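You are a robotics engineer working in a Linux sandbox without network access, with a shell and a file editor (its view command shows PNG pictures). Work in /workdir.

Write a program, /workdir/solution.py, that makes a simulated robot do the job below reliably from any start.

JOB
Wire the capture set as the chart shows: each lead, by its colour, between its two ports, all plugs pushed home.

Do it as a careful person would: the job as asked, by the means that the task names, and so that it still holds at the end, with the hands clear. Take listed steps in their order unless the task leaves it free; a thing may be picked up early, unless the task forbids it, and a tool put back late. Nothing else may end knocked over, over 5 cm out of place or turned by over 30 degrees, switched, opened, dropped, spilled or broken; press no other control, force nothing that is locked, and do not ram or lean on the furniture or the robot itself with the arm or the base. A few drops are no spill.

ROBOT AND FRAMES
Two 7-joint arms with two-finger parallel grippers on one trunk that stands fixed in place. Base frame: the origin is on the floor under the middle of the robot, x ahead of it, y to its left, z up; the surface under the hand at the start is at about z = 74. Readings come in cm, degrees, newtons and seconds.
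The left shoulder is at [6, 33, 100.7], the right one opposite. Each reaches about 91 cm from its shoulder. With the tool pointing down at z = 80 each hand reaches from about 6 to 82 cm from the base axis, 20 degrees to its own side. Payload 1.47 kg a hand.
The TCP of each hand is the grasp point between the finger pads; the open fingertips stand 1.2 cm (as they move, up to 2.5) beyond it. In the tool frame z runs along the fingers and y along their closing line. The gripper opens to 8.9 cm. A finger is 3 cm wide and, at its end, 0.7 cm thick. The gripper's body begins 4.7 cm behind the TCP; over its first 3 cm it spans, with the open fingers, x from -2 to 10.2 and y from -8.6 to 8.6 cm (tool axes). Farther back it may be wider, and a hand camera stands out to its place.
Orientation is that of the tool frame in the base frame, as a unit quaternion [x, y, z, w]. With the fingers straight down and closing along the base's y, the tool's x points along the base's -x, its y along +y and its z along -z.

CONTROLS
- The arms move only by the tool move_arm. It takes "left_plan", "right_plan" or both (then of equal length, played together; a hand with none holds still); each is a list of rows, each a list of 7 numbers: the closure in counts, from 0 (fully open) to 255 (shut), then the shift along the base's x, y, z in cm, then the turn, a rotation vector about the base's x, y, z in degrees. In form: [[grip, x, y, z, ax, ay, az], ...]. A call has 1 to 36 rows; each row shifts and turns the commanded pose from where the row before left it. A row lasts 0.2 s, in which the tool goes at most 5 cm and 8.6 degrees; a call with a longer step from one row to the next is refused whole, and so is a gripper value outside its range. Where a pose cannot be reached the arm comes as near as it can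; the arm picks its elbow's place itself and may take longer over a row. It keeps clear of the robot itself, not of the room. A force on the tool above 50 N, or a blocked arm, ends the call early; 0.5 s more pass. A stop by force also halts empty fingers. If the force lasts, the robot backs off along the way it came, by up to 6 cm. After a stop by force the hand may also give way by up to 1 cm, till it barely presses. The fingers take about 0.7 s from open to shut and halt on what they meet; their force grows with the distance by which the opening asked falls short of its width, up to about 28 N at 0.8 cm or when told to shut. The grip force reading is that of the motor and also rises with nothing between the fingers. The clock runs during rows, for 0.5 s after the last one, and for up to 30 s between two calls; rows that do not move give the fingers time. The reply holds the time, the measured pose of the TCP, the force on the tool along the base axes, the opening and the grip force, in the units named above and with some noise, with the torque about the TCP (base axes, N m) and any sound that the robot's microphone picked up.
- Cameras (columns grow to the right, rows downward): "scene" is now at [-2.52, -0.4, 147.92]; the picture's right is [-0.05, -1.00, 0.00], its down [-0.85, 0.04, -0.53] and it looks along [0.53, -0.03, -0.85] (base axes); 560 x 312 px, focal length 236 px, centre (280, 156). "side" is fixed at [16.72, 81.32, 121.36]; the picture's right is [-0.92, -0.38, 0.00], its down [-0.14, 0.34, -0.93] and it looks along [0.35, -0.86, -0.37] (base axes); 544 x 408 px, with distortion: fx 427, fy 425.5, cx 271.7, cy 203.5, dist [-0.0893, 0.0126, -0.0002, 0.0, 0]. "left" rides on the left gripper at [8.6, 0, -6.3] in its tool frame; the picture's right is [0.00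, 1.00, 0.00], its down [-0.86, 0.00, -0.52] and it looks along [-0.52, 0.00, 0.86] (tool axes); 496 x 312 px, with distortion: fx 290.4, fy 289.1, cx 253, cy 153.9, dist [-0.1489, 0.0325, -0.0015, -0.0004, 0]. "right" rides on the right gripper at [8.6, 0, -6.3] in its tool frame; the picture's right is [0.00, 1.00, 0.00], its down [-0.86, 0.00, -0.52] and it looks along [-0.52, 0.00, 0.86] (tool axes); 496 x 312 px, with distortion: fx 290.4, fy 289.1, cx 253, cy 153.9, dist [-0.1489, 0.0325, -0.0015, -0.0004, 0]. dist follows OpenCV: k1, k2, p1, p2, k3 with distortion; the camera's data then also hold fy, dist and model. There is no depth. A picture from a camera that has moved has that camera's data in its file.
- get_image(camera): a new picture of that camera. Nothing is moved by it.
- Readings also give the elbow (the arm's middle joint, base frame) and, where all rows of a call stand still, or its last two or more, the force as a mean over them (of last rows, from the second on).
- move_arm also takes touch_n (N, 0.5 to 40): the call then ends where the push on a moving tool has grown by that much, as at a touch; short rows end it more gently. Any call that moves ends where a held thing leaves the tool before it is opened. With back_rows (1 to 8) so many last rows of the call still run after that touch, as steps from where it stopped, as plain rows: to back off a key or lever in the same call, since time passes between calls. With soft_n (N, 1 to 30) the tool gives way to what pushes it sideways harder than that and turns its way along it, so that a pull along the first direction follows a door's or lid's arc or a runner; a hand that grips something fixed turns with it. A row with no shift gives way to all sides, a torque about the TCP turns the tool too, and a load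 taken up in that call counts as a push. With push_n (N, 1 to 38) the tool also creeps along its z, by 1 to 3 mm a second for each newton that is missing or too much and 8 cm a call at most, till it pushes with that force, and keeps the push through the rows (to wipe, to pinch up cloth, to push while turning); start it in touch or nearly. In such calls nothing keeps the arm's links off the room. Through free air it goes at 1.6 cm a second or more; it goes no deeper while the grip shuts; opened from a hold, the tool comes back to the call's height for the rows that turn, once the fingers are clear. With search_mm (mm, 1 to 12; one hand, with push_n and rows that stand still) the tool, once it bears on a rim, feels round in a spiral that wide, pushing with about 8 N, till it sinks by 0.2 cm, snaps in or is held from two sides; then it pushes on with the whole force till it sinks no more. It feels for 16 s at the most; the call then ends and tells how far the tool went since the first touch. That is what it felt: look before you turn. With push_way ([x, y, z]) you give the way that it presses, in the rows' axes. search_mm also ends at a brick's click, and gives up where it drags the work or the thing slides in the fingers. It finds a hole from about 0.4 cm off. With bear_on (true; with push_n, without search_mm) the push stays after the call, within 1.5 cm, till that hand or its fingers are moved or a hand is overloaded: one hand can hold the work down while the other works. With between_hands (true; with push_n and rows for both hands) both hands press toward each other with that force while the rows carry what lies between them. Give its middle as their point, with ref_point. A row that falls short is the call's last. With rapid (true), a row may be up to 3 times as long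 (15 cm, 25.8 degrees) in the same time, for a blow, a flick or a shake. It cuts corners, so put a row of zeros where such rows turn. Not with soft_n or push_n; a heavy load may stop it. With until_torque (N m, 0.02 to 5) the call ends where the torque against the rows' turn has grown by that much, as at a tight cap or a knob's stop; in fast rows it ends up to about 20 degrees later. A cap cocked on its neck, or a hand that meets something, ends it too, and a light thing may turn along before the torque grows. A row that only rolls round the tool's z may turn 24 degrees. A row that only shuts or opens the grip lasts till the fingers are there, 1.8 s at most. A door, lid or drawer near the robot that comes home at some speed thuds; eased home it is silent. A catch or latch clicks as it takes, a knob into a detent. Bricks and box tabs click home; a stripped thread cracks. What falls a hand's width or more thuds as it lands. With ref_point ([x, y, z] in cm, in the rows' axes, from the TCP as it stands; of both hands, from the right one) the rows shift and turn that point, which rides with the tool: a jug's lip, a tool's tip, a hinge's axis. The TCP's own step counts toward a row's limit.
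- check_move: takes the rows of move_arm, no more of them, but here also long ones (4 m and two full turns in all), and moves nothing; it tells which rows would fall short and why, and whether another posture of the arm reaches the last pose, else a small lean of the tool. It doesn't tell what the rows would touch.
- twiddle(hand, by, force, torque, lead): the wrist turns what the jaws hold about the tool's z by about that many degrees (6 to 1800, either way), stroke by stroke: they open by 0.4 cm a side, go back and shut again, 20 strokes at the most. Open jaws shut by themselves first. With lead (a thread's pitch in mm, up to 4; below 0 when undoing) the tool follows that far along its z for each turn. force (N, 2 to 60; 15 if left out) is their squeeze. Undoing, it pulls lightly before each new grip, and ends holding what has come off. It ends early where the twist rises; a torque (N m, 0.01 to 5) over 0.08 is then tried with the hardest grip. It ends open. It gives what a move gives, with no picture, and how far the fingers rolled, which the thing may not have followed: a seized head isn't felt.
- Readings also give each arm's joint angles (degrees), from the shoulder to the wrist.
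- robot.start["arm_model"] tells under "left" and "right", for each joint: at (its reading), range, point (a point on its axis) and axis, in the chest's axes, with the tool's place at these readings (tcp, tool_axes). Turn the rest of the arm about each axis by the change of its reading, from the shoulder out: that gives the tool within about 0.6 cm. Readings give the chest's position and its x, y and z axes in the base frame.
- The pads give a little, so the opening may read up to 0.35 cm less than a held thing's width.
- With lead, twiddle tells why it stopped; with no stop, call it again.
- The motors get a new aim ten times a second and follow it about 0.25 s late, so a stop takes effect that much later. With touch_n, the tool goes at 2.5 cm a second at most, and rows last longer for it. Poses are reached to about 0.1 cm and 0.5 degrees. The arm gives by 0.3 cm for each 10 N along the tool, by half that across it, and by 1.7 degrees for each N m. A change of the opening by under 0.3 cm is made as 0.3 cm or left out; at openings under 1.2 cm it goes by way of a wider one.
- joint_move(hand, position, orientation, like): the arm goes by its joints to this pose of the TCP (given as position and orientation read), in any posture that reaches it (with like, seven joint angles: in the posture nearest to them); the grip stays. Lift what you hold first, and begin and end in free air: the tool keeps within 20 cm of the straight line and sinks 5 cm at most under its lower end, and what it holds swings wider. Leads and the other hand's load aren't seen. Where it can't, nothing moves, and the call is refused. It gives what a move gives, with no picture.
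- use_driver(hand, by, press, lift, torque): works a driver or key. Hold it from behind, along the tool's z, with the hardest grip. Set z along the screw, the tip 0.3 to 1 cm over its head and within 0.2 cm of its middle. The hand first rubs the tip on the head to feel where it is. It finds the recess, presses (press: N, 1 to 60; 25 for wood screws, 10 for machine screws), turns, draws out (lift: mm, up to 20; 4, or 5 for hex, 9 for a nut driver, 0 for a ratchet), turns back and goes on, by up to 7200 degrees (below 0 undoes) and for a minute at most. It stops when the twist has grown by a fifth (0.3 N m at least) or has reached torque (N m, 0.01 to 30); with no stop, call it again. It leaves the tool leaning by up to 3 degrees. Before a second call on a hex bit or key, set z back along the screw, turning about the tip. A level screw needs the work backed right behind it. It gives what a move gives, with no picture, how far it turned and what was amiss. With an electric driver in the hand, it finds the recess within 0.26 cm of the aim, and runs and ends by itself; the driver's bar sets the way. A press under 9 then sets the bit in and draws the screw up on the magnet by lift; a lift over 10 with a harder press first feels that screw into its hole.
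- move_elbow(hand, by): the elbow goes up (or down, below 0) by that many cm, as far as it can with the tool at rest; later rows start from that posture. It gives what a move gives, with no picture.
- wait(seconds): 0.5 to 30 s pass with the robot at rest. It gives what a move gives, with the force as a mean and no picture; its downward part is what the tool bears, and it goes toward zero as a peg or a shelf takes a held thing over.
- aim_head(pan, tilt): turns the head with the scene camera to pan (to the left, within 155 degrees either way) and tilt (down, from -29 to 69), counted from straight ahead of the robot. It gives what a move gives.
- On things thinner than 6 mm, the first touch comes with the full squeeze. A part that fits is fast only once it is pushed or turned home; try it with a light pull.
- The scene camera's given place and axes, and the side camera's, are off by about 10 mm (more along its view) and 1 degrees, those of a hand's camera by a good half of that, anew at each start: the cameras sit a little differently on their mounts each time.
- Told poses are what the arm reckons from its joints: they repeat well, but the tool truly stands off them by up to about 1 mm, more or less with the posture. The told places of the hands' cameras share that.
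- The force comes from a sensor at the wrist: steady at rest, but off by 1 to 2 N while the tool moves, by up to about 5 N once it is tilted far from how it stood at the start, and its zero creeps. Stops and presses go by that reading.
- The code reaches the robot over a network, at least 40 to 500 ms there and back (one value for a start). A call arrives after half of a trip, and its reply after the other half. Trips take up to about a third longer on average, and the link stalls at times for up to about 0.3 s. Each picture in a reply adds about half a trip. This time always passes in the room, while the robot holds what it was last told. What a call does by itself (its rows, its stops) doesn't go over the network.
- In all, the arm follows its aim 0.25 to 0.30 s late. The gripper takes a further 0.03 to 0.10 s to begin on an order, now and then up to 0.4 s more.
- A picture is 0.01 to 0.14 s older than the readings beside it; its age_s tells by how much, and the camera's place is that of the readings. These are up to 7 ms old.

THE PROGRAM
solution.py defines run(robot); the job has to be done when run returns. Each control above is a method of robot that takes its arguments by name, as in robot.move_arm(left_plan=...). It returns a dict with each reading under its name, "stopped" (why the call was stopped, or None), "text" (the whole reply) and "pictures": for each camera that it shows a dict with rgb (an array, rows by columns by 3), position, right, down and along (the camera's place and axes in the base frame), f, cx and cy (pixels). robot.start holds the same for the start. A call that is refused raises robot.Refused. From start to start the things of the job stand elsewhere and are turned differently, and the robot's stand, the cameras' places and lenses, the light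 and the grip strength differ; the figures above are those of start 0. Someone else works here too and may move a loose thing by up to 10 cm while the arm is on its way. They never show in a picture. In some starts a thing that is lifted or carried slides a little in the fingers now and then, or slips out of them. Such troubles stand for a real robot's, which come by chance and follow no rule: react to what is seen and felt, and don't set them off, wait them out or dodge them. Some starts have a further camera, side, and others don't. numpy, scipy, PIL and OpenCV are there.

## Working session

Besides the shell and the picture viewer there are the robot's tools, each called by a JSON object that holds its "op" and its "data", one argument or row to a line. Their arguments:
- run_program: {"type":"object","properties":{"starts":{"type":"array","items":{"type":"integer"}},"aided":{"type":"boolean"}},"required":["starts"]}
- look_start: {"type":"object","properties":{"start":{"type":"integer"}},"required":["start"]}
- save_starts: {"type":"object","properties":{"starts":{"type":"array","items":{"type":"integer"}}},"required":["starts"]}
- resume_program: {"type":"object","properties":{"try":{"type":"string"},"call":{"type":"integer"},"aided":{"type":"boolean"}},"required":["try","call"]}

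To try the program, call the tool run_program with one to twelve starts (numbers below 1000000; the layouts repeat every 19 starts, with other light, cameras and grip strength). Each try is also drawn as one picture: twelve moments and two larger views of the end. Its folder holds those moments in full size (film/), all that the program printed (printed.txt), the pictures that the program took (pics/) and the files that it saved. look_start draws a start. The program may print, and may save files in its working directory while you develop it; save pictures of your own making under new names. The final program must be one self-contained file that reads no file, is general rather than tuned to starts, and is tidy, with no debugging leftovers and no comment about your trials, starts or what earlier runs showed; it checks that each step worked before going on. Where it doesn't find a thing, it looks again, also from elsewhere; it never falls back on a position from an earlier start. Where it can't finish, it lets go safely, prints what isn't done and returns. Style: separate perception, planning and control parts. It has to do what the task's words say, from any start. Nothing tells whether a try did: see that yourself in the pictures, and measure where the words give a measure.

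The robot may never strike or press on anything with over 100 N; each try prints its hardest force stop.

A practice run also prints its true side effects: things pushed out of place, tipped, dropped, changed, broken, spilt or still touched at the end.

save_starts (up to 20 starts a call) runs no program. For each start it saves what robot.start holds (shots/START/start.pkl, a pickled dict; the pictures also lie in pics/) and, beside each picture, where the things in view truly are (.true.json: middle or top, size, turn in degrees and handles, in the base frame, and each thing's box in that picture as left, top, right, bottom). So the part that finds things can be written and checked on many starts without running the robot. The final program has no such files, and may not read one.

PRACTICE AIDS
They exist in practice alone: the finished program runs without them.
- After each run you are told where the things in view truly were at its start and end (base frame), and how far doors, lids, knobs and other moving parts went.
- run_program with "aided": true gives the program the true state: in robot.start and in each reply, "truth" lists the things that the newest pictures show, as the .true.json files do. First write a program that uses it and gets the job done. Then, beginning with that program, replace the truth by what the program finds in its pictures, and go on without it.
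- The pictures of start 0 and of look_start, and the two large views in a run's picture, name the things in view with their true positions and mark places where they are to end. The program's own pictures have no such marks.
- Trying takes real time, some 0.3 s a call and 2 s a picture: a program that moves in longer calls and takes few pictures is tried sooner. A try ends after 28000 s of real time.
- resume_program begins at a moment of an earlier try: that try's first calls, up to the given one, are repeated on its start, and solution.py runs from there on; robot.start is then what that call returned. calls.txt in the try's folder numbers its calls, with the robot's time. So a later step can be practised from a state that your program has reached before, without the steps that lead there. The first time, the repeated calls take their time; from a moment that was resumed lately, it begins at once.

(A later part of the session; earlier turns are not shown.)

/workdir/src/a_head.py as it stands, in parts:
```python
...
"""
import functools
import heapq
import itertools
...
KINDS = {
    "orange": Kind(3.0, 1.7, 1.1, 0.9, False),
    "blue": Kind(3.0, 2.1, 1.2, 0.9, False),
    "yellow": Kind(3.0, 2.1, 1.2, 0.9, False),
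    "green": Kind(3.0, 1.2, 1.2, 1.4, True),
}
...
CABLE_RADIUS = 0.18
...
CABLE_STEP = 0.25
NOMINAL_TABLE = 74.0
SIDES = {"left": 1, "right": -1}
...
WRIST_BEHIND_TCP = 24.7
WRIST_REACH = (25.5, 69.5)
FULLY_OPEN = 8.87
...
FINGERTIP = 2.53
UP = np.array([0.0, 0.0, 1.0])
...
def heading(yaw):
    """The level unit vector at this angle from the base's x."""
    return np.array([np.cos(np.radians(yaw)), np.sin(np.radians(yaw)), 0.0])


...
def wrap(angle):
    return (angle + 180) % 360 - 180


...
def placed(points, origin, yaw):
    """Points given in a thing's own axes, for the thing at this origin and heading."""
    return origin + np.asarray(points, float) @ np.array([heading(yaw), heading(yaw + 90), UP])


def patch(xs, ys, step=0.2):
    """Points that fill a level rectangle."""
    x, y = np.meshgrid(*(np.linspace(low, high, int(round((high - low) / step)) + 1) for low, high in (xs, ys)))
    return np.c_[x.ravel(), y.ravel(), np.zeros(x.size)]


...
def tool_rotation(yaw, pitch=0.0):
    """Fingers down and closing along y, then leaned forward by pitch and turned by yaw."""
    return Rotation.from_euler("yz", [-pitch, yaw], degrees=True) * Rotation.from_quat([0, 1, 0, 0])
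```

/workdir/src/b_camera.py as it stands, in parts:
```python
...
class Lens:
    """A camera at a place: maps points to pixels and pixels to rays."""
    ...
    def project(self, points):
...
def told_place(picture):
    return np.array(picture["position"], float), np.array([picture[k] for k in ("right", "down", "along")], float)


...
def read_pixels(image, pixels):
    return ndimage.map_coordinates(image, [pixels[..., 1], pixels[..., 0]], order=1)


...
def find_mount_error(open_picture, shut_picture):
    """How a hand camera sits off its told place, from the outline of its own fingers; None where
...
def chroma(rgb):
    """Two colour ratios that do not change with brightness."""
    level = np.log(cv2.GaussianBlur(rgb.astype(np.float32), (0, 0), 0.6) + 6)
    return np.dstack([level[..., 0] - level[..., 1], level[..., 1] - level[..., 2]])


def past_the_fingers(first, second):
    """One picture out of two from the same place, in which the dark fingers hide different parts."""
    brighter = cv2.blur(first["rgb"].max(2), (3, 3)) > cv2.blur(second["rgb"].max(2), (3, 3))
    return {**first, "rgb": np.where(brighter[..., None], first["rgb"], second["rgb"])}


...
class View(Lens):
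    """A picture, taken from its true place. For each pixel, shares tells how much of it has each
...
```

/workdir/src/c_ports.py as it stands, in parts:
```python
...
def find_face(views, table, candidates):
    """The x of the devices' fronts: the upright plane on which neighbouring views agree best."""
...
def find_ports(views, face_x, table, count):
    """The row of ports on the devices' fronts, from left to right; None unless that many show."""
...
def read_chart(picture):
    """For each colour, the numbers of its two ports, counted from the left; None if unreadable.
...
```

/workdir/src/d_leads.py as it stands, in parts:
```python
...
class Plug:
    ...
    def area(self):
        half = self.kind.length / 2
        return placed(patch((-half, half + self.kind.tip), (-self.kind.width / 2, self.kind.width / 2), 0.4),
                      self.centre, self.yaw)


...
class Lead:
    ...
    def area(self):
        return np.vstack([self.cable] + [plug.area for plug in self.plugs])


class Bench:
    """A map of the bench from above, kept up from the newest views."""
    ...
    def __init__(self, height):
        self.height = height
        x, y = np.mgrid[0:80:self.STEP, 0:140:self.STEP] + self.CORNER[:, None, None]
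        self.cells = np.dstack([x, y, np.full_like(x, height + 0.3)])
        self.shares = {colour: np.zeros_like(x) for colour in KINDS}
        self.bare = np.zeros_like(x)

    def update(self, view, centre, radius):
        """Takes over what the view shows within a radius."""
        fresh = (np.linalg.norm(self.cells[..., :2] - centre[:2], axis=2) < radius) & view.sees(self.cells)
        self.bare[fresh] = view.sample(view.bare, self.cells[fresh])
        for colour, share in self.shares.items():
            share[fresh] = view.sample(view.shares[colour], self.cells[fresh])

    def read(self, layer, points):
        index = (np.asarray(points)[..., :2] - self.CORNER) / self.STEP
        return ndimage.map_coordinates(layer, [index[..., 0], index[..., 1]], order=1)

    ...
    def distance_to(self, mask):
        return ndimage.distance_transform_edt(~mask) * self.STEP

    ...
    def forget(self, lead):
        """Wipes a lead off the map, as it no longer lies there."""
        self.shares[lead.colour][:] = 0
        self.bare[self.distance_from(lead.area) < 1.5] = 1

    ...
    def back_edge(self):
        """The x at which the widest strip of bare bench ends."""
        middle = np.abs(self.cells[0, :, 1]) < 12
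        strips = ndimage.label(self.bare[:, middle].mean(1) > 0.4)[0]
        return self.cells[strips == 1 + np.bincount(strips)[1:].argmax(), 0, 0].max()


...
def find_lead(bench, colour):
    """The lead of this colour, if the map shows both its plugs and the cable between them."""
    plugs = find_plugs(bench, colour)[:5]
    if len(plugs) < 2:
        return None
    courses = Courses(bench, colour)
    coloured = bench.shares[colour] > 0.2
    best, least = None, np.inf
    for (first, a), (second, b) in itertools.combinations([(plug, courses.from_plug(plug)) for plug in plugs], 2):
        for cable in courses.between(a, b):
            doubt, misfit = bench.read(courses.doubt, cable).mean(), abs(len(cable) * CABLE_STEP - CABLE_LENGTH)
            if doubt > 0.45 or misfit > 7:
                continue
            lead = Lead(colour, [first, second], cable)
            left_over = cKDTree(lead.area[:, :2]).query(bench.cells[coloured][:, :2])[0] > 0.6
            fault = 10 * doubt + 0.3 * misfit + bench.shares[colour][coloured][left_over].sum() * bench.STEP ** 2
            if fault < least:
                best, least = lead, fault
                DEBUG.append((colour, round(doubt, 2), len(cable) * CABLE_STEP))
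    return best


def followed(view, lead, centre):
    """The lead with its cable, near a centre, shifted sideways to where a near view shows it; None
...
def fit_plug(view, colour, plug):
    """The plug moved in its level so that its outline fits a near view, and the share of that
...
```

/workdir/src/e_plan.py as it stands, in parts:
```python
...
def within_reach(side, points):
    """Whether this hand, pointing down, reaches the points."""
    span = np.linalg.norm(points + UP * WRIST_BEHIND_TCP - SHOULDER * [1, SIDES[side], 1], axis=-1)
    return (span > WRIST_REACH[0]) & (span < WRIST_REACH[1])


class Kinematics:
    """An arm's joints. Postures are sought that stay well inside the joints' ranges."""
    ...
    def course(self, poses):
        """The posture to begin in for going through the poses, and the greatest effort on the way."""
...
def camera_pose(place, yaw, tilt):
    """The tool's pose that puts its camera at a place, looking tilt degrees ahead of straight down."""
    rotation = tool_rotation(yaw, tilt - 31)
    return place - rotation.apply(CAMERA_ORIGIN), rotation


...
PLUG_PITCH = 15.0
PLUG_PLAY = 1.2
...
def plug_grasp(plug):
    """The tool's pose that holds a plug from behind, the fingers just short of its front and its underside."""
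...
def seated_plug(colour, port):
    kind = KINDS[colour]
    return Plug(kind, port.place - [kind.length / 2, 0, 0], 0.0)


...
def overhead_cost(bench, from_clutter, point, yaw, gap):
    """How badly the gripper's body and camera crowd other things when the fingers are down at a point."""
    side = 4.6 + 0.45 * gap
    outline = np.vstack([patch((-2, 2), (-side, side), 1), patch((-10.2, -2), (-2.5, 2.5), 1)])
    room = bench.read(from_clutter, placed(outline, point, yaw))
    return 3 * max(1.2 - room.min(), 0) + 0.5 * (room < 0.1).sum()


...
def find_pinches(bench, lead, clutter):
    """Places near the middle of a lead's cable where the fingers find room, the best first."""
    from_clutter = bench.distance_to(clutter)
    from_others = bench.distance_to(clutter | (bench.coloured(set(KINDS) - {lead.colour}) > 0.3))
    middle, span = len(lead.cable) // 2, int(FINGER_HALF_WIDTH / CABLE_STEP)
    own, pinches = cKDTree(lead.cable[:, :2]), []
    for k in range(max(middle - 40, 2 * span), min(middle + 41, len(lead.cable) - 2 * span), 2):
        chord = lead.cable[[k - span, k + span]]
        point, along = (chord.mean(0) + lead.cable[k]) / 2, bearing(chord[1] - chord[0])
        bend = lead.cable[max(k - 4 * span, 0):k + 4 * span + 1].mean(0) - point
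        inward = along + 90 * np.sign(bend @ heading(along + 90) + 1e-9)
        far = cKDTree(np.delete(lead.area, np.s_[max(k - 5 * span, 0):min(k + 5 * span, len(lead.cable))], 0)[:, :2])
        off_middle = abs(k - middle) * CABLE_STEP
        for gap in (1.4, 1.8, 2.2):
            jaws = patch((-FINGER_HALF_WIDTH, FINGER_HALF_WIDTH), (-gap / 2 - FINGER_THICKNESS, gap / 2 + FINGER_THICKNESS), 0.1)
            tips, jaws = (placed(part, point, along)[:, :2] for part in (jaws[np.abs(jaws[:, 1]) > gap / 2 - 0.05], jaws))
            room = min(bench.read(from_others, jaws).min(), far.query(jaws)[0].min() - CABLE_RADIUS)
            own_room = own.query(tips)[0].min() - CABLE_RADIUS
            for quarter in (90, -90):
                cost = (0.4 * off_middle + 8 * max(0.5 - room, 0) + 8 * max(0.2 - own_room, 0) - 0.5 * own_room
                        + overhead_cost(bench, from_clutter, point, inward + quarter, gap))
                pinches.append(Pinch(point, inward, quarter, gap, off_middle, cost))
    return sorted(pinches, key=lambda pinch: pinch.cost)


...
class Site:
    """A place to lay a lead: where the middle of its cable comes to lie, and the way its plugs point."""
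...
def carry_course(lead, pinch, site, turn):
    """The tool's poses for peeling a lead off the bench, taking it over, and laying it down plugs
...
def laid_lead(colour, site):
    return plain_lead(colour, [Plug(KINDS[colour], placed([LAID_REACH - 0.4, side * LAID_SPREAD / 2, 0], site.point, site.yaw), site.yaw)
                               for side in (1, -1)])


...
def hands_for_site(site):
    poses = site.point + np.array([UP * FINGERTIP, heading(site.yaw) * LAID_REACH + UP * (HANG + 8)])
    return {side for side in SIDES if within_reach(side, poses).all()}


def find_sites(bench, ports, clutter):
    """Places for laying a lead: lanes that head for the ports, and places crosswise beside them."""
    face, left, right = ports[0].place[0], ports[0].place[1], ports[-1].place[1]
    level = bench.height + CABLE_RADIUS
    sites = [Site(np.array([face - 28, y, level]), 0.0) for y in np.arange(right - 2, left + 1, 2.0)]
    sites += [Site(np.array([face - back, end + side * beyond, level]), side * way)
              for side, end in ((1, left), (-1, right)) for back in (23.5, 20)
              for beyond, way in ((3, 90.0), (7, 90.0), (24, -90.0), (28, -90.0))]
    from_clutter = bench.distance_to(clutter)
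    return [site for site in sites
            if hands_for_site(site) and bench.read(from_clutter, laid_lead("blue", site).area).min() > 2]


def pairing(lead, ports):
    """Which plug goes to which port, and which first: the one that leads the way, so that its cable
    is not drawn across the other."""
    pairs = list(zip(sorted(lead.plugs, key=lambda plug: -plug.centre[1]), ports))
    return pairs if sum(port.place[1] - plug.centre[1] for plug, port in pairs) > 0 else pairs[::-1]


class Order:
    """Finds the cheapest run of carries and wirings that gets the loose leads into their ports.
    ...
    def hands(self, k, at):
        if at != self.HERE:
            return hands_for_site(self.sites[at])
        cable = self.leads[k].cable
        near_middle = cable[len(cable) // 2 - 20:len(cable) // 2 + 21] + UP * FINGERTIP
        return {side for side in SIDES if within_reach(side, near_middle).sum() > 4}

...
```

```bash
cd /workdir; python3 - <<'E'
s=open('src/e_plan.py').read()
old=s[s.index("    sites = [Site(np.array([face - 28"):s.index("def pairing")]
new='''    from_clutter = bench.distance_to(clutter)

    def usable(site):
        return (hands_for_site(site) and bench.read(from_clutter, laid_lead("blue", site).area).min() > 2
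                and min(overhead_cost(bench, from_clutter, site.point, site.yaw + quarter, 2.2) for quarter in (90, -90)) == 0)

    sites = [Site(np.array([face - 28, y, level]), 0.0) for y in np.arange(right - 2, left + 1, 2.0)]
    for side, end in ((1, left), (-1, right)):
        for beyond, yaw in ((0, 90), (3, 90), (7, 90), (24, -90), (28, -90), (33, -90)):
            choices = [Site(np.array([face - back, end + side * beyond, level]), side * yaw) for back in (23.5, 22, 20.5)]
            sites += list(filter(usable, choices))[:1]
    return list(filter(usable, sites))


'''
s=s.replace(old,new)
open('src/e_plan.py','w').write(s)
s=open('src/a_head.py').read()
s=s.replace("WRIST_REACH = (25.5, 69.5)","WRIST_REACH = (25.0, 69.5)")
open('src/a_head.py','w').write(s)
E
cat > src/f_arm.py <<'E'
# ======================================================================================
# Control: one arm
# ======================================================================================


class Setback(Exception):
    """A step did not work; the job may go on after a fresh look."""


class Arm:
    """One arm with its gripper and its camera."""

    def __init__(self, robot, side):
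        self.robot, self.side, self.reading = robot, side, robot.start
        self.kinematics = Kinematics(robot.start["arm_model"][side], robot.start["chest position"], robot.start["chest axes"])
        self.closure = 0.0
        self.parked = False
        self.mount_error = self.bench_chroma = None

    @property
    def position(self):
        return np.array(self.reading[f"{self.side}_position"])

    @property
    def rotation(self):
        return Rotation.from_quat(self.reading[f"{self.side}_orientation"])

    @property
    def gap(self):
        return self.reading[f"{self.side}_finger_gap"]

    def rows(self, poses, step, turn=8.0):
        """Rows that lead through the poses in straight lines."""
        position, rotation, rows = self.position, self.rotation, []
        for next_position, next_rotation in poses:
            shift, swing = next_position - position, (next_rotation * rotation.inv()).as_rotvec(degrees=True)
            count = int(max(1, np.ceil(np.linalg.norm(shift) / step), np.ceil(np.linalg.norm(swing) / turn)))
            rows += [[self.closure, *map(float, shift / count), *map(float, swing / count)]] * count
            position, rotation = next_position, next_rotation
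        return rows

    def still(self, count):
        return [[self.closure, 0, 0, 0, 0, 0, 0]] * count

    def play(self, rows, **options):
        """Plays rows; returns why they were stopped, if they were."""
        self.parked = False
        for first in range(0, len(rows), 36):
            self.reading = self.robot.move_arm(**{f"{self.side}_plan": rows[first:first + 36]}, **options)
            if self.reading["stopped"]:
                return self.reading["stopped"]
        return None

    def glide(self, *poses, step=3.0, rest=0):
        """Goes through poses in free air."""
        stopped = self.play(self.rows(poses, step) + self.still(rest))
        if stopped or np.linalg.norm(self.position - poses[-1][0]) > 0.8:
            raise Setback(f"the {self.side} hand did not get where it was sent: {stopped or 'out of reach'}")

    def shift(self, by, step=3.0):
        self.glide((self.position + by, self.rotation), step=step)

    def feel_to(self, pose, step=0.3, force=3.0):
        """Goes slowly to a pose; tells whether it touched something on the way."""
        return bool(self.play(self.rows([pose], step), touch_n=force))

    def can_follow(self, poses):
        reply = self.robot.check_move(**{f"{self.side}_plan": self.rows(poses, 100, 180)})
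        return f"{self.side} hand would fall short" not in reply

    def grip(self, gap):
        closure = float(np.interp(gap, [0, 1.56, 2.63, 3.67, 5.38, FULLY_OPEN], [255, 210, 180, 150, 100, 0]))
        if closure != self.closure:
            self.closure = closure
            self.play(self.still(2))

    def travel(self, pose, posture):
        """Goes by the joints to a pose high above the bench."""
        self.parked = False
        try:
            self.reading = self.robot.joint_move(hand=self.side, position=pose[0].tolist(),
                                                 orientation=pose[1].as_quat().tolist(), like=posture.tolist())
        except self.robot.Refused as refusal:
            raise Setback(f"the {self.side} arm found no way: {refusal}") from refusal
        if self.reading["stopped"]:
            raise Setback(f"the {self.side} arm was stopped: {self.reading['stopped']}")

    def picture(self):
        return self.robot.get_image(camera=self.side)["pictures"][self.side]

    def pictures_open_and_shut(self):
        pictures = {}
        for gap in (0, FULLY_OPEN) if self.closure > 127 else (FULLY_OPEN, 0):
            self.grip(gap)
            pictures[gap] = self.picture()
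        return pictures[FULLY_OPEN], pictures[0]

    def view(self, picture=None):
        return View(picture or self.picture(), self.mount_error, self.bench_chroma)


class Hands:
    """The two arms: one works at a time, while the other waits high up at its own side."""

    def __init__(self, robot, bench):
        self.arms = [Arm(robot, side) for side in SIDES]
        self.bench = bench

    @property
    def safe_height(self):
        return self.bench.height + 19

    def rise(self, arm):
        if arm.position[2] < self.safe_height - 1:
            arm.shift(UP * (self.safe_height - arm.position[2]))

    def park(self, arm):
        if not arm.parked:
            self.rise(arm)
            pose = np.array([27.0, 42 * SIDES[arm.side], 136]), tool_rotation(70 * SIDES[arm.side])
            arm.travel(pose, arm.kinematics.course([pose])[0])
            arm.parked = True

    def above(self, pose):
        return np.array([*pose[0][:2], max(pose[0][2], self.safe_height)]), pose[1]

    def ways(self, courses):
        """The ways to go through one of these courses of poses, the easiest first: each an arm, the
        course's number and the posture to begin in."""
        found = []
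        for arm, (number, poses) in itertools.product(self.arms, enumerate(courses)):
            posture, effort = arm.kinematics.course([self.above(poses[0]), *poses])
            if effort < 100:
                found.append((effort + 15 * arm.parked, arm, number, posture))
        return [way[1:] for way in sorted(found, key=lambda way: way[0])]

    def bring(self, arm, pose, posture):
        """Brings an arm to a pose from above, with the other one out of its way."""
        for other in self.arms:
            if other is not arm:
                self.park(other)
        self.rise(arm)
        if arm.mount_error is None:
            self.calibrate(arm)
        arm.travel(self.above(pose), posture)
        if pose[0][2] < self.safe_height:
            arm.glide(pose, rest=1)

    def go(self, *poses):
        """Brings the arm that does it most easily to one of these poses, and returns that arm."""
        for arm, number, posture in self.ways([[pose] for pose in poses]):
            self.bring(arm, poses[number], posture)
            return arm
        raise Setback("no arm reaches that place")

    def calibrate(self, arm):
        """Learns how an arm's camera sits and what colour the bench has in it, with the fingers seen
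        against the bench."""
        for x, y in ((36, 0), (33, 8), (39, -8), (31, -14)):
            pose = np.array([x, y, self.bench.height + 34]), tool_rotation(0, -40)
            arm.travel(pose, arm.kinematics.course([pose])[0])
            pictures = arm.pictures_open_and_shut()
            arm.mount_error = find_mount_error(*pictures)
            if arm.mount_error is not None:
                arm.bench_chroma = bench_colour(past_the_fingers(*pictures), pose[0] - UP * 34)
                return
        raise Setback(f"the {arm.side} camera does not show its fingers clearly")

    def let_go(self):
        """Whatever went wrong: lowers what may be held, opens a little, and gets clear."""
        for arm in self.arms:
            if not arm.parked:
                arm.play(arm.still(1))
                arm.grip(min(arm.gap + 1.2, FULLY_OPEN))
                self.rise(arm)


E
cat > src/g_job.py <<'E'
# ======================================================================================
# Control: the job
# ======================================================================================

MOST_STEPS = 60
HOVER = 8.0


class Job:
    """Looks, plans one step, does it, and looks again, until every plug is home."""

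    def __init__(self, robot):
        self.bench = Bench(NOMINAL_TABLE)
        self.hands = Hands(robot, self.bench)
        self.face = None
        self.row = []
        self.ports = {}
        self.leads = {}
        self.seated = {colour: [] for colour in KINDS}
        self.surcharges = collections.Counter()

    # ---------------------------------------------------------------- looking

    def look_down(self, x, y, height=42.0):
        """Maps the bench from above a point."""
        place = np.array([x, y, self.bench.height + height])
        arm = self.hands.go(camera_pose(place, 0, 3), camera_pose(place, 180, -3))
        self.bench.update(arm.view(past_the_fingers(*arm.pictures_open_and_shut())), place, 0.85 * height)

    @property
    def unwired(self):
        return [colour for colour in KINDS if len(self.seated[colour]) < 2]

    @property
    def clutter(self):
        return self.bench.clutter(self.leads.values()) & (self.bench.cells[..., 0] > self.face - 30)

    def survey(self, near):
        """Finds every lead that is not wired yet, looking first above a point, then from elsewhere."""
        middle = np.mean([port.place[1] for port in self.row]) - 5
        first = np.clip(near[1], middle - 22, middle + 8)
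        for back, y, height in ((19, first, 42), (19, middle - 22, 42), (19, middle + 14, 42),
                                (15, first, 32), (24, middle, 36), (14, middle + 14, 32), (14, middle - 10, 32)):
            self.look_down(self.face - back, y, height)
            found = {colour: find_lead(self.bench, colour) for colour in self.unwired}
            self.leads = {colour: lead for colour, lead in found.items() if lead}
            if len(self.leads) == len(found):
                return
        if not self.leads:
            raise Setback("no loose lead is to be seen")

    def feel_bench(self):
        """Takes the bench's height from a touch at a bare spot."""
        room = self.bench.distance_to(self.bench.bare < 0.5)
        spot = max(placed(patch((-22, -14), (-12, 12), 1), [self.face, 0, self.bench.height], 0),
                   key=lambda point: self.bench.read(room, point[None])[0])
        arm = self.hands.go(*((spot + UP * (FINGERTIP + 3), tool_rotation(yaw)) for yaw in (0, 180)))
        arm.grip(0)
        if not arm.feel_to((spot + UP * (FINGERTIP - 3), arm.rotation)):
            raise Setback("the bench was not felt")
        self.bench.set_height(arm.position[2] - FINGERTIP)

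    def look_at_fronts(self, back, y):
        arm = self.hands.go((np.array([self.face - back, y, self.bench.height + 15]), tool_rotation(0, 32)))
        arm.grip(FULLY_OPEN)
        return arm.view()

    def learn_wiring(self):
        """Reads the chart and finds the ports that it speaks of."""
        middle = np.mean([plug.centre[1] for lead in self.leads.values() for plug in lead.plugs] or [0])
        for back, aside in ((13, 2), (18, -3), (16, 8), (22, 0)):
            arm = self.hands.go((np.array([self.face - back, middle + aside, self.bench.height + 31]), tool_rotation(0, 58)))
            arm.grip(FULLY_OPEN)
            chart = read_chart(arm.picture())
            if chart:
                break
        else:
            raise Setback("the chart could not be read")
        for back, stands in ((8, (26, 14, 2, -10, -22)), (9, (-36, -26, -16, -6, 4, 14, 24, 34))):
            views = [self.look_at_fronts(back, middle + aside) for aside in stands]
            face = find_face(views, self.bench.height, self.face + np.arange(-3, 2, 0.25))
            row = find_ports(views, face, self.bench.height, 2 * len(chart))
            if row and all(row[k].is_round == KINDS[colour].round_port for colour in chart for k in chart[colour]):
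                self.face, self.row = face, row
                self.ports = {colour: [row[k] for k in chart[colour]] for colour in chart}
                return
        raise Setback("the ports were not found")

    def get_bearings(self):
        for arm in self.hands.arms:
            self.hands.park(arm)
        self.look_down(40, 0, 46)
        self.face = self.bench.back_edge()
        self.leads = {colour: lead for colour in KINDS if (lead := find_lead(self.bench, colour))}
        self.feel_bench()
        self.learn_wiring()
        self.look_down(self.face - 19, self.row[-1].place[1] - 12)
        self.look_down(self.face - 19, self.row[0].place[1] - 8)

    # ---------------------------------------------------------------- carrying a lead

    def choose_pinch(self, lead, site, arms):
        """The best pinch from which one of these arms can take the lead to the site."""
        pinches = [pinch for pinch in find_pinches(self.bench, lead, self.clutter)
                   if any(within_reach(arm.side, pinch.point + UP * FINGERTIP) for arm in arms)]
        from_clutter = self.bench.distance_to(self.clutter)
        options = []
        for pinch in pinches:
            if any(pinch.quarter == other.quarter and np.linalg.norm(pinch.point - other.point) < 1.2 for other in options):
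                continue
            options.append(pinch)
        best = None
        for pinch in options[:14]:
            cost = pinch.cost + overhead_cost(self.bench, from_clutter, site.point, site.yaw + pinch.quarter, pinch.gap)
            if best and cost > best[0]:
                continue
            short = wrap(site.yaw - pinch.inward)
            for arm, turn in itertools.product(arms, (short, short - 360 * np.sign(short))):
                peel, over, lay = carry_course(lead, pinch, site, turn)
                down = pinch.point + UP * (FINGERTIP - CABLE_RADIUS), peel[0][1]
                posture, effort = arm.kinematics.course([self.hands.above(down), down, peel[-1], *over, lay[3], lay[-1]])
                total = cost + effort / 40 + abs(turn) / 300 + 0.2 * arm.parked
                if effort < 100 and (not best or total < best[0]):
                    best = total, arm, pinch, turn, posture
        if not best:
            raise Setback(f"no hand can take the {lead.colour} lead there")
        return best[1:]

    def carry(self, lead, site):
        """Takes a lead by the middle of its cable and lays it down straight at a site."""
        arms = [arm for arm in self.hands.arms if arm.side in hands_for_site(site)]
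        arm, pinch, turn, posture = self.choose_pinch(lead, site, arms)
        for _ in range(2):
            hover = pinch.point + UP * (FINGERTIP + HOVER), tool_rotation(pinch.inward + pinch.quarter)
            if arm.parked or np.abs(arm.reading[f"{arm.side}_joint angles"] - posture).max() > 45 or np.linalg.norm(arm.position - hover[0]) > 6:
                self.hands.bring(arm, hover, posture)
            else:
                arm.glide(hover, rest=1)
            view, seen_from = arm.view(), pinch
            self.bench.update(view, pinch.point, 5.5)
            lead = followed(view, lead, pinch.point)
            if not lead:
                raise Setback("the lead has been moved")
            self.leads[lead.colour] = lead
            arm, pinch, turn, posture = self.choose_pinch(lead, site, [arm])
            if np.linalg.norm(pinch.point - seen_from.point) < 2.5 and abs(wrap(
                    pinch.inward + pinch.quarter - seen_from.inward - seen_from.quarter)) < 50:
                break
        else:
            raise Setback("no steady place to take the cable")
        peel, over, lay = carry_course(lead, pinch, site, turn)
        down = pinch.point + UP * (FINGERTIP - CABLE_RADIUS)
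        down[2] = self.bench.height + FINGERTIP
        DEBUG.append(('pinch', arm.side, pinch, turn))
        arm.grip(pinch.gap)
        if not arm.can_follow([(down, peel[0][1]), *peel, *over, *lay]):
            raise Setback("the arm cannot follow the whole carry")
        arm.glide((down + UP * 2.5, peel[0][1]), step=2)
        arm.feel_to((down - UP * 0.5, peel[0][1]))
        DEBUG.append(('down', arm.position - down))
        arm.play([[arm.closure, 0, 0, 0.08, 0, 0, 0]])
        arm.grip(0)
        DEBUG.append(('gap', arm.gap))
        if not 0.1 < arm.gap < 0.5:
            raise Setback(f"the fingers did not get the {lead.colour} cable alone")
        self.bench.forget(lead)
        arm.glide(*peel, step=2)
        arm.glide(*over, step=2, rest=4)
        arm.glide(*lay, step=1.5)
        arm.grip(2.2)
        arm.shift(UP * 3, step=1.5)

    # ---------------------------------------------------------------- plugging in

    def take_plug(self, colour, plug, port):
        """Takes a loose plug with an arm that also reaches its port; returns that arm."""
        pose, home = plug_grasp(plug), plug_grasp(seated_plug(colour, port))
        between = [(pose[0] + (home[0] - pose[0]) * share + UP * 6, tool_rotation(wrap(plug.yaw) * (1 - share), PLUG_PITCH))
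                   for share in (0.33, 0.67)]
        for arm, _, posture in self.hands.ways([[pose, *between, home]]):
            break
        else:
            raise Setback(f"no hand reaches both the {colour} plug and its port")
        self.hands.bring(arm, (pose[0] + UP * HOVER, pose[1]), posture)
        arm.grip(plug.kind.width + PLUG_PLAY)
        fitted, amiss = fit_plug(arm.view(), colour, plug)
        DEBUG.append(('fit', arm.side, fitted.centre, fitted.yaw, amiss, fitted.centre - plug.centre))
        if amiss > 0.3:
            raise Setback(f"the {colour} plug has been moved")
        position, rotation = plug_grasp(fitted)
        arm.glide((position + UP * 2, rotation), step=2)
        if arm.feel_to((position, rotation), step=0.5, force=4) and arm.position[2] > position[2] + 0.2:
            raise Setback(f"the fingers met something beside the {colour} plug")
        arm.grip(0)
        DEBUG.append(('gap', arm.gap))
        if abs(arm.gap - plug.kind.width) > 0.22:
            raise Setback(f"the fingers did not get the {colour} plug squarely")
        return arm

    def push_home(self, arm, home):
        """Pushes the held plug into the port before it; tells whether it went all the way."""
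        arm.play(arm.still(3), push_n=25, push_way=[1, 0, 0], search_mm=5)
        DEBUG.append(('push', arm.position - home, arm.reading.get('heard'), arm.reading.get(f'the {arm.side} tool went since the first touch'), arm.reading['stopped']))
        return arm.reading.get("heard") == "snap" or arm.position[0] > home[0] - 0.15

    def is_home(self, view, colour, port):
        """Whether a near view shows a plug of this colour all the way in this port."""
        seated = seated_plug(colour, port)
        fitted, amiss = fit_plug(view, colour, seated)
        DEBUG.append(('seat', fitted.centre - seated.centre, fitted.yaw, amiss))
        return amiss < 0.35 and np.linalg.norm(fitted.centre - seated.centre) < 0.4

    def plug_in(self, lead, plug, port):
        colour = lead.colour
        arm = self.take_plug(colour, plug, port)
        self.bench.forget(lead)
        taken = arm.position
        home, rotation = plug_grasp(seated_plug(colour, port))
        before = home - [plug.kind.tip + 0.4, 0, 0]
        arm.glide((taken + UP * 7, arm.rotation), (before + [-2.5, 0, 5], rotation), step=2)
        arm.glide((before + [-0.8, 0, 0], rotation), step=1.5)
        arm.glide((before, rotation), step=0.5, rest=1)
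        pushed = self.push_home(arm, home)
        if not pushed and arm.position[0] < home[0] - plug.kind.tip + 0.25:
            arm.shift([-3, 0, 0], step=1)
            arm.glide((before + [-2.5, 0, 5], rotation), (taken + UP * 5, rotation), step=2)
            arm.feel_to((taken, rotation), step=0.5)
            raise Setback(f"the {colour} plug did not find its port")
        arm.grip(plug.kind.width + 0.8)
        arm.glide((arm.position + [-0.5, 0, 3], rotation), step=1.5)
        arm.glide((home + [-1, 0, HOVER], rotation), rest=1)
        self.is_home(arm.view(), colour, port)
        self.seated[colour].append(port)

    # ---------------------------------------------------------------- the whole

    def step(self):
        """Does the next thing there is to do; returns the point near which things have changed."""
        for colour, lead in self.leads.items():
            if self.seated[colour]:
                taken = self.seated[colour][0]
                plug = max(lead.plugs, key=lambda plug: np.linalg.norm(plug.centre - seated_plug(colour, taken).centre))
                self.doing = colour, "wire", lead.middle
                return self.plug_in(lead, plug, next(port for port in self.ports[colour] if port is not taken))
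        clutter = self.clutter
        order = Order(self.bench, list(self.leads.values()), self.ports, clutter,
                      find_sites(self.bench, self.row, clutter), self.surcharges)
        lead, site = order.best()[0]
        if site:
            self.doing = lead.colour, "carry", laid_lead(lead.colour, site).area.mean(0)
            self.carry(lead, site)
        else:
            self.doing = lead.colour, "wire", lead.middle
            self.plug_in(lead, *pairing(lead, self.ports[lead.colour])[0])
        self.surcharges.pop((lead.colour, "wire"), None)
        self.surcharges.pop((lead.colour, "carry"), None)

    def run(self):
        self.get_bearings()
        self.doing = None, None, np.mean([port.place for port in self.row], axis=0)
        for _ in range(MOST_STEPS):
            if not self.unwired:
                break
            try:
                self.survey(self.doing[2])
                self.step()
            except Setback as setback:
                print(f"Setback: {setback}")
                self.surcharges[self.doing[:2]] += 0.8
                self.hands.let_go()
        for arm in self.hands.arms:
            self.hands.park(arm)


def run(robot):
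    Job(robot).run()
E
python3 - <<'E'
s=open('/workdir/src/a_head.py').read()
s=s.replace("import functools\n","import collections\nimport functools\n")
open('/workdir/src/a_head.py','w').write(s)
s=open('/workdir/src/b_camera.py').read()
s=s.replace('''def past_the_fingers(''','''def bench_colour(picture, point):
    """The chroma of the bench top around a point on it."""
    pixels = Lens(picture, *told_place(picture)).project(point + patch((-5, 8), (-20, 20), 0.3))
    return np.array([np.median(read_pixels(layer, pixels)) for layer in np.moveaxis(chroma(picture["rgb"]), 2, 0)])


def past_the_fingers(''')
open('/workdir/src/b_camera.py','w').write(s)
s=open('/workdir/src/d_leads.py').read()
s=s.replace('''        self.height = height
        x, y = np.mgrid''','''        x, y = np.mgrid''').replace('''        self.cells = np.dstack([x, y, np.full_like(x, height + 0.3)])
''','''        self.cells = np.dstack([x, y, np.zeros_like(x)])
''').replace('''        self.bare = np.zeros_like(x)
''','''        self.bare = np.zeros_like(x)
        self.set_height(height)

    def set_height(self, height):
        self.height = height
        self.cells[..., 2] = height + 0.3
''')
s=s.replace("                DEBUG.append((colour, round(doubt, 2), len(cable) * CABLE_STEP))\n","")
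open('/workdir/src/d_leads.py','w').write(s)
E
cat > exp/shim.py <<'E'


# ---------------------------------------------------------------- development shim
import pickle, traceback, time as _time
np.set_printoptions(precision=2, suppress=True, linewidth=200)
MOST_STEPS = 26
class _Log(list):
    def append(self, x):
        if _REC: note(' '.join(('%.2f' % v if isinstance(v, float) else str(v)) for v in x))
_REC = None
DEBUG = _Log()
def note(text):
    _REC.notes.append('%4d %6.1f %s' % (len(_REC.calls), _REC.clock, text)); open('notes.txt', 'a').write(_REC.notes[-1] + '\n')
class Recorder:
    def __init__(s, robot):
        s.robot = robot; s.start = robot.start; s.Refused = robot.Refused; s.calls = []; s.notes = []; s.clock = 0; s.truth = None; s.npic = 0
    def __getattr__(s, name):
        def call(**kw):
            try: r = getattr(s.robot, name)(**kw)
            except s.Refused as e:
                s.calls.append((name, kw, str(e))); note('REFUSED %s %s' % (name, e)); raise
            s.calls.append((name, kw, r)); s.clock = r.get('clock', s.clock)
            if r.get('stopped') and not ({'touch_n', 'push_n'} & set(kw)): note('STOP %s' % r['stopped'])
            if r.get('heard') and 'push_n' not in kw: note('HEARD %s' % r['heard'])
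            if name == 'get_image':
                s.truth = r.get('truth'); cv2.imwrite('p%04d.jpg' % len(s.calls), r['pictures'][kw['camera']]['rgb'][..., ::-1])
            return r
        return call
def _truth(colour):
    return [(np.round(np.array(t['centre']) - heading(t['yaw'] + 90) * KINDS[colour].tip / 2, 2).tolist(), wrap(t['yaw'] + 90), t['tilt']) for t in _REC.truth or [] if t['name'] == colour + ' plug']
def _wrap(cls, name, before=None, after=None):
    f = getattr(cls, name)
    def g(self, *a, **k):
        if before: before(self, *a)
        r = f(self, *a, **k)
        if after: after(self, r, *a)
        return r
    setattr(cls, name, g)
_wrap(Job, 'get_bearings', after=lambda j, r: note('face %.2f table %.2f z %.2f y %s' % (j.face, j.bench.height, j.row[0].place[2], np.array([p.place[1] for p in j.row]))))
_wrap(Job, 'carry', before=lambda j, l, s: note('== CARRY %s -> %s %s' % (l.colour, s.point[:2], s.yaw)))
_wrap(Job, 'plug_in', before=lambda j, l, p, port: note('== PLUG %s %s %s -> %.1f' % (l.colour, p.centre[:2], p.yaw, port.place[1])))
_wrap(Job, 'take_plug', after=lambda j, r, c, *a: note('truth %s' % _truth(c)) if _REC.truth else None)
_wrap(Job, 'is_home', after=lambda j, r, v, c, *a: note('home %s %s' % (r, _truth(c))))
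_wrap(Job, 'survey', after=lambda j, r, *a: note('survey ' + ' '.join('%s:%s' % (c[0], [np.r_[p.centre[:2], p.yaw].round().astype(int).tolist() for p in l.plugs]) for c, l in j.leads.items())))
_print = print
def print(*a):
    _print(*a)
    if _REC: note('!! ' + ' '.join(map(str, a)))
_run = run
def run(robot):
    global _REC
    _REC = Recorder(robot)
    try: _run(_REC)
    except Exception:
        note(traceback.format_exc()); _print(traceback.format_exc()[-600:])
    finally:
        pickle.dump((robot.start, _REC.calls), open('record.pkl', 'wb')); _print('end', _REC.clock, len(_REC.calls))
E
cat > build.sh <<'E'
#!/bin/sh
cd /workdir; cat src/[a-y]_*.py > solution.py
[ "$1" = final ] || cat exp/shim.py $1 >> solution.py
python3 -c "import ast;ast.parse(open('solution.py').read())"; wc -l solution.py
E
chmod +x build.sh; ./build.sh; python3 /tmp/p.py | grep -v '^  '
```

```text
1452 solution.py
2 55.6 19 1.9 (9.46, 372) b14/0(1.5) o-14/-90(3.0) gW(0.2) y-6/0(1.0) bW(0.2) o14/0(1.0) oW(0.5) y4/0(1.0) yW(1.0)
3 55.4 21 2.7 (7.9, 822) g-18/-90(1.3) o14/0(1.5) y-2/0(1.2) oW(0.2) b18/0(1.0) bW(0.7) yW(0.2) g-4/0(1.0) gW(0.8)
4 55.4 18 2.7 (12.75, 2164) b-22/-90(1.0) o-12/0(1.0) y2/0(1.0) yW(0.7) o2/0(1.0) g-12/0(1.0) o8/0(1.0) oW(2.0) b8/0(1.0) bW(1.2) g-4/0(1.0) gW(0.8)
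5 55.2 17 2.3 (8.59, 1025) g-18/-90(1.3) o16/0(1.9) y-0/0(1.0) oW(0.2) yW(0.2) b8/0(1.0) bW(1.2) g-4/0(1.0) gW(0.8)
6 55.2 19 1.7 (8.65, 343) y-18/-90(1.0) b24/0(1.7) g-8/0(1.1) b18/0(1.0) bW(0.1) o14/0(1.0) oW(0.5) gW(0.2) y4/0(1.0) yW(1.0)
7 55.4 21 4.1 (10.14, 1969) g-18/-90(1.7) y12/0(1.2) o24/0(1.5) y2/0(1.0) o20/0(1.0) oW(0.2) b18/0(1.0) bW(0.7) yW(0.2) g-4/0(1.0) gW(0.8)
8 55.4 18 1.5 (20.79, 562) oW(11.4) b2/0(1.2) g-10/0(1.4) b12/0(1.0) g-4/0(1.0) gW(0.2) y-8/0(1.0) b18/0(1.0) bW(0.7) y4/0(1.0) yW(1.0)
10 56.8 18 1.2 (17.27, 287) gW(10.8) o16/0(1.1) y2/0(1.2) oW(0.4) b18/0(1.0) bW(0.7) y4/0(1.0) yW(1.0)
11 55.4 22 2.5 (7.18, 877) y-22/-90(1.0) o20/0(1.1) g-2/0(1.0) oW(0.2) b18/0(1.0) bW(0.7) gW(0.2) y4/0(1.0) yW(1.0)
12 55.0 20 3.0 (12.55, 1061) y-18/-90(3.7) b22/0(1.8) g-12/0(1.4) b18/0(1.0) bW(0.1) o14/0(1.0) oW(0.5) y4/0(1.0) yW(0.2) g-4/0(1.0) gW(0.8)
14 55.2 21 3.3 (9.32, 1435) o-14/-90(1.7) y6/0(1.0) yW(0.2) g6/0(1.0) o20/0(1.0) oW(0.2) b18/0(1.4) g-4/0(1.0) bW(1.0) gW(0.8)
17 55.2 22 3.4 (7.61, 1663) y-18/-90(1.0) o20/0(1.0) g2/0(1.4) oW(0.2) b18/0(1.0) bW(0.7) gW(0.4) y4/0(1.0) yW(1.0)
```

{"op": "run_program", "data": {
  "starts": [1,8,11],
  "aided": true
}}

```text
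start 1: the program ran to its end; ended at 946 s after 533 calls; force stops 0; side effects: none; picture: runs/010_start1/film.png
truly, at the start (base frame, cm): orange lead middle [34.4, -4.0, 74.3]; orange plug middle [44.0, 2.4, 74.5], turned -69.0 degrees; orange plug middle [45.7, -2.1, 74.5], turned -69.0 degrees; blue lead middle [34.0, -16.3, 74.3]; blue plug middle [43.0, -9.0, 74.6], turned -63.0 degrees; blue plug middle [45.2, -13.3, 74.6], turned -63.0 degrees; yellow lead middle [35.5, 29.7, 74.3]; yellow plug middle [46.8, 27.3, 74.6], turned -114.0 degrees; yellow plug middle [44.8, 22.9, 74.6], turned -114.0 degrees; green lead middle [35.5, 7.8, 74.3]; green plug middle [46.0, 13.0, 74.6], turned -75.0 degrees; green plug middle [47.2, 8.4, 74.6], turned -75.0 degrees; red scrap tray middle [45.0, -24.5, 75.0], turned -90.0 degrees; lens brush middle [37.0, 34.0, 78.4], turned -90.0 degrees; worn stick module middle [56.0, -25.0, 76.0], turned -90.0 degrees; small spray bottle middle [44.0, 34.5, 79.3], turned -90.0 degrees
truly, at the end (base frame, cm): orange lead middle [42.9, 23.0, 75.9]; orange plug middle [53.9, 28.4, 77.3], turned -89.0 degrees; orange plug middle [53.7, 17.5, 77.3], turned -90.0 degrees; blue lead middle [42.8, 18.5, 76.0]; blue plug middle [53.9, 23.6, 77.3], turned -90.0 degrees; blue plug middle [53.7, 13.3, 77.3], turned -90.0 degrees; yellow lead middle [35.5, 29.7, 74.3]; yellow plug middle [46.8, 27.3, 74.6], turned -114.0 degrees; yellow plug middle [44.8, 22.9, 74.6], turned -114.0 degrees; green lead middle [31.6, -40.9, 74.3]; green plug middle [26.4, -29.6, 74.6], turned 1.0 degrees; green plug middle [36.0, -29.5, 74.6], turned 3.0 degrees
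Setback: the fingers did not get the yellow cable alone
Setback: the fingers did not get the yellow cable alone
Setback: no steady place to take the cable
Setback: the fingers did not get the yellow cable alone
Setback: the fingers did not get the yellow cable alone
Setback: no steady place to take the cable
Setback: the fingers did not get the yellow cable alone
Setback: the fingers did not get the yellow cable alone
Setback: the fingers did not get the yellow cable alone
Setback: the fingers did not get the yellow cable alone
Setback: the fingers did not get the yellow cable alone
Setback: the fingers did not get the yellow cable alone
Setback: the fingers did not get the yellow cable alone
Setback: the fingers did not get the yellow cable alone
Setback: the fingers did not get the yellow cable alone
Setback: no steady place to take the cable
Setback: no steady place to take the cable
Setback: the fingers did not get the yellow cable alone
Setback: the fingers did not get the yellow cable alone
end 945.7 533

start 8: the program ran to its end; ended at 1122 s after 548 calls; force stops 0; side effects: none; picture: runs/010_start8/film.png
truly, at the start (base frame, cm): orange lead middle [35.4, -1.8, 74.4]; orange plug middle [46.1, -6.1, 74.5], turned -124.0 degrees; orange plug middle [43.4, -10.1, 74.5], turned -125.0 degrees; blue lead middle [26.1, -12.9, 74.3]; blue plug middle [37.5, -14.8, 74.6], turned -111.0 degrees; blue plug middle [35.7, -19.2, 74.6], turned -111.0 degrees; yellow lead middle [32.2, 13.0, 74.5]; yellow plug middle [43.2, 17.3, 74.6], turned -79.0 degrees; yellow plug middle [43.5, 12.5, 74.6], turned -79.0 degrees; green lead middle [28.7, 6.3, 74.4]; green plug middle [40.2, 5.3, 74.6], turned -109.0 degrees; green plug middle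 [39.4, 0.5, 74.6], turned -103.0 degrees; small spray bottle middle [39.0, 24.5, 79.3], turned -90.0 degrees; lens brush middle [32.0, 24.0, 78.4], turned -90.0 degrees; caddy middle [54.5, 37.2, 75.4], turned -90.0 degrees; red scrap tray middle [40.0, -34.5, 75.0], turned -90.0 degrees
truly, at the end (base frame, cm): orange lead middle [33.5, 1.4, 75.6]; orange plug middle [43.2, -4.4, 74.8], turned -132.0 degrees; orange plug middle [41.2, -6.7, 74.8], turned 111.0 degrees; blue lead middle [28.4, -19.9, 74.3]; blue plug middle [38.9, -14.0, 74.6], turned -88.0 degrees; blue plug middle [40.1, -24.3, 74.6], turned -86.0 degrees; yellow lead middle [38.3, -3.1, 75.5]; yellow plug middle [40.4, 8.9, 74.6], turned 176.0 degrees; yellow plug middle [37.7, 7.0, 74.6], turned 164.0 degrees; green lead middle [27.2, -42.2, 74.3]; green plug middle [22.8, -30.6, 74.6], turned -4.0 degrees; green plug middle [32.3, -31.0, 74.6], turned 2.0 degrees
Setback: the orange plug has been moved
Setback: the orange plug has been moved
Setback: the orange plug has been moved
end 1122.4 548

start 11: the program ran to its end; ended at 1052 s after 495 calls; force stops 0; side effects: kit brush tipped; kit cloth was pushed out of place; picture: runs/010_start11/film.png
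truly, at the start (base frame, cm): orange lead middle [37.5, -7.5, 74.3]; orange plug middle [48.8, -9.6, 74.5], turned -113.0 degrees; orange plug middle [46.9, -14.0, 74.5], turned -113.0 degrees; blue lead middle [43.1, -28.2, 74.3]; blue plug middle [54.6, -27.1, 74.6], turned -96.0 degrees; blue plug middle [54.0, -31.8, 74.6], turned -96.0 degrees; yellow lead middle [34.6, 3.2, 74.3]; yellow plug middle [45.2, 7.8, 74.6], turned -79.0 degrees; yellow plug middle [46.1, 3.1, 74.6], turned -79.0 degrees; green lead middle [51.0, -9.8, 74.7]; green plug middle [55.1, -12.8, 74.6], turned -82.0 degrees; green plug middle [55.8, -17.6, 74.6], turned -82.0 degrees; lens brush middle [42.0, 19.0, 78.4], turned -90.0 degrees; small spray bottle middle [49.0, 19.5, 79.3], turned -90.0 degrees; red scrap tray middle [50.0, -39.5, 75.0], turned -90.0 degrees; direction disc middle [56.6, -50.2, 77.7], turned -90.0 degrees
truly, at the end (base frame, cm): orange lead middle [48.0, 7.9, 75.9]; orange plug middle [58.9, 13.4, 77.2], turned -88.0 degrees; orange plug middle [58.9, 2.5, 77.3], turned -91.0 degrees; blue lead middle [47.8, 3.6, 76.5]; blue plug middle [58.9, 8.6, 77.3], turned -90.0 degrees; blue plug middle [58.9, -1.7, 77.3], turned -90.0 degrees; yellow lead middle [34.6, 3.2, 74.3]; yellow plug middle [45.2, 7.8, 74.6], turned -79.0 degrees; yellow plug middle [46.1, 3.1, 74.6], turned -79.0 degrees; green lead middle [39.3, -57.0, 74.8]; green plug middle [31.2, -52.5, 74.6], turned 102.0 degrees; green plug middle [40.6, -50.4, 74.6], turned 86.0 degrees
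Setback: the arm cannot follow the whole carry
Setback: the fingers did not get the yellow cable alone
Setback: the fingers did not get the yellow cable alone
Setback: the fingers did not get the yellow cable alone
Setback: the fingers did not get the yellow cable alone
Setback: the fingers did not get the yellow cable alone
Setback: the fingers did not get the yellow cable alone
Setback: no hand reaches both the green plug and its port
Setback: no hand reaches both the green plug and its port
Setback: no hand reaches both the green plug and its port
Setback: no hand reaches both the green plug and its port
end 1052.3 495
```

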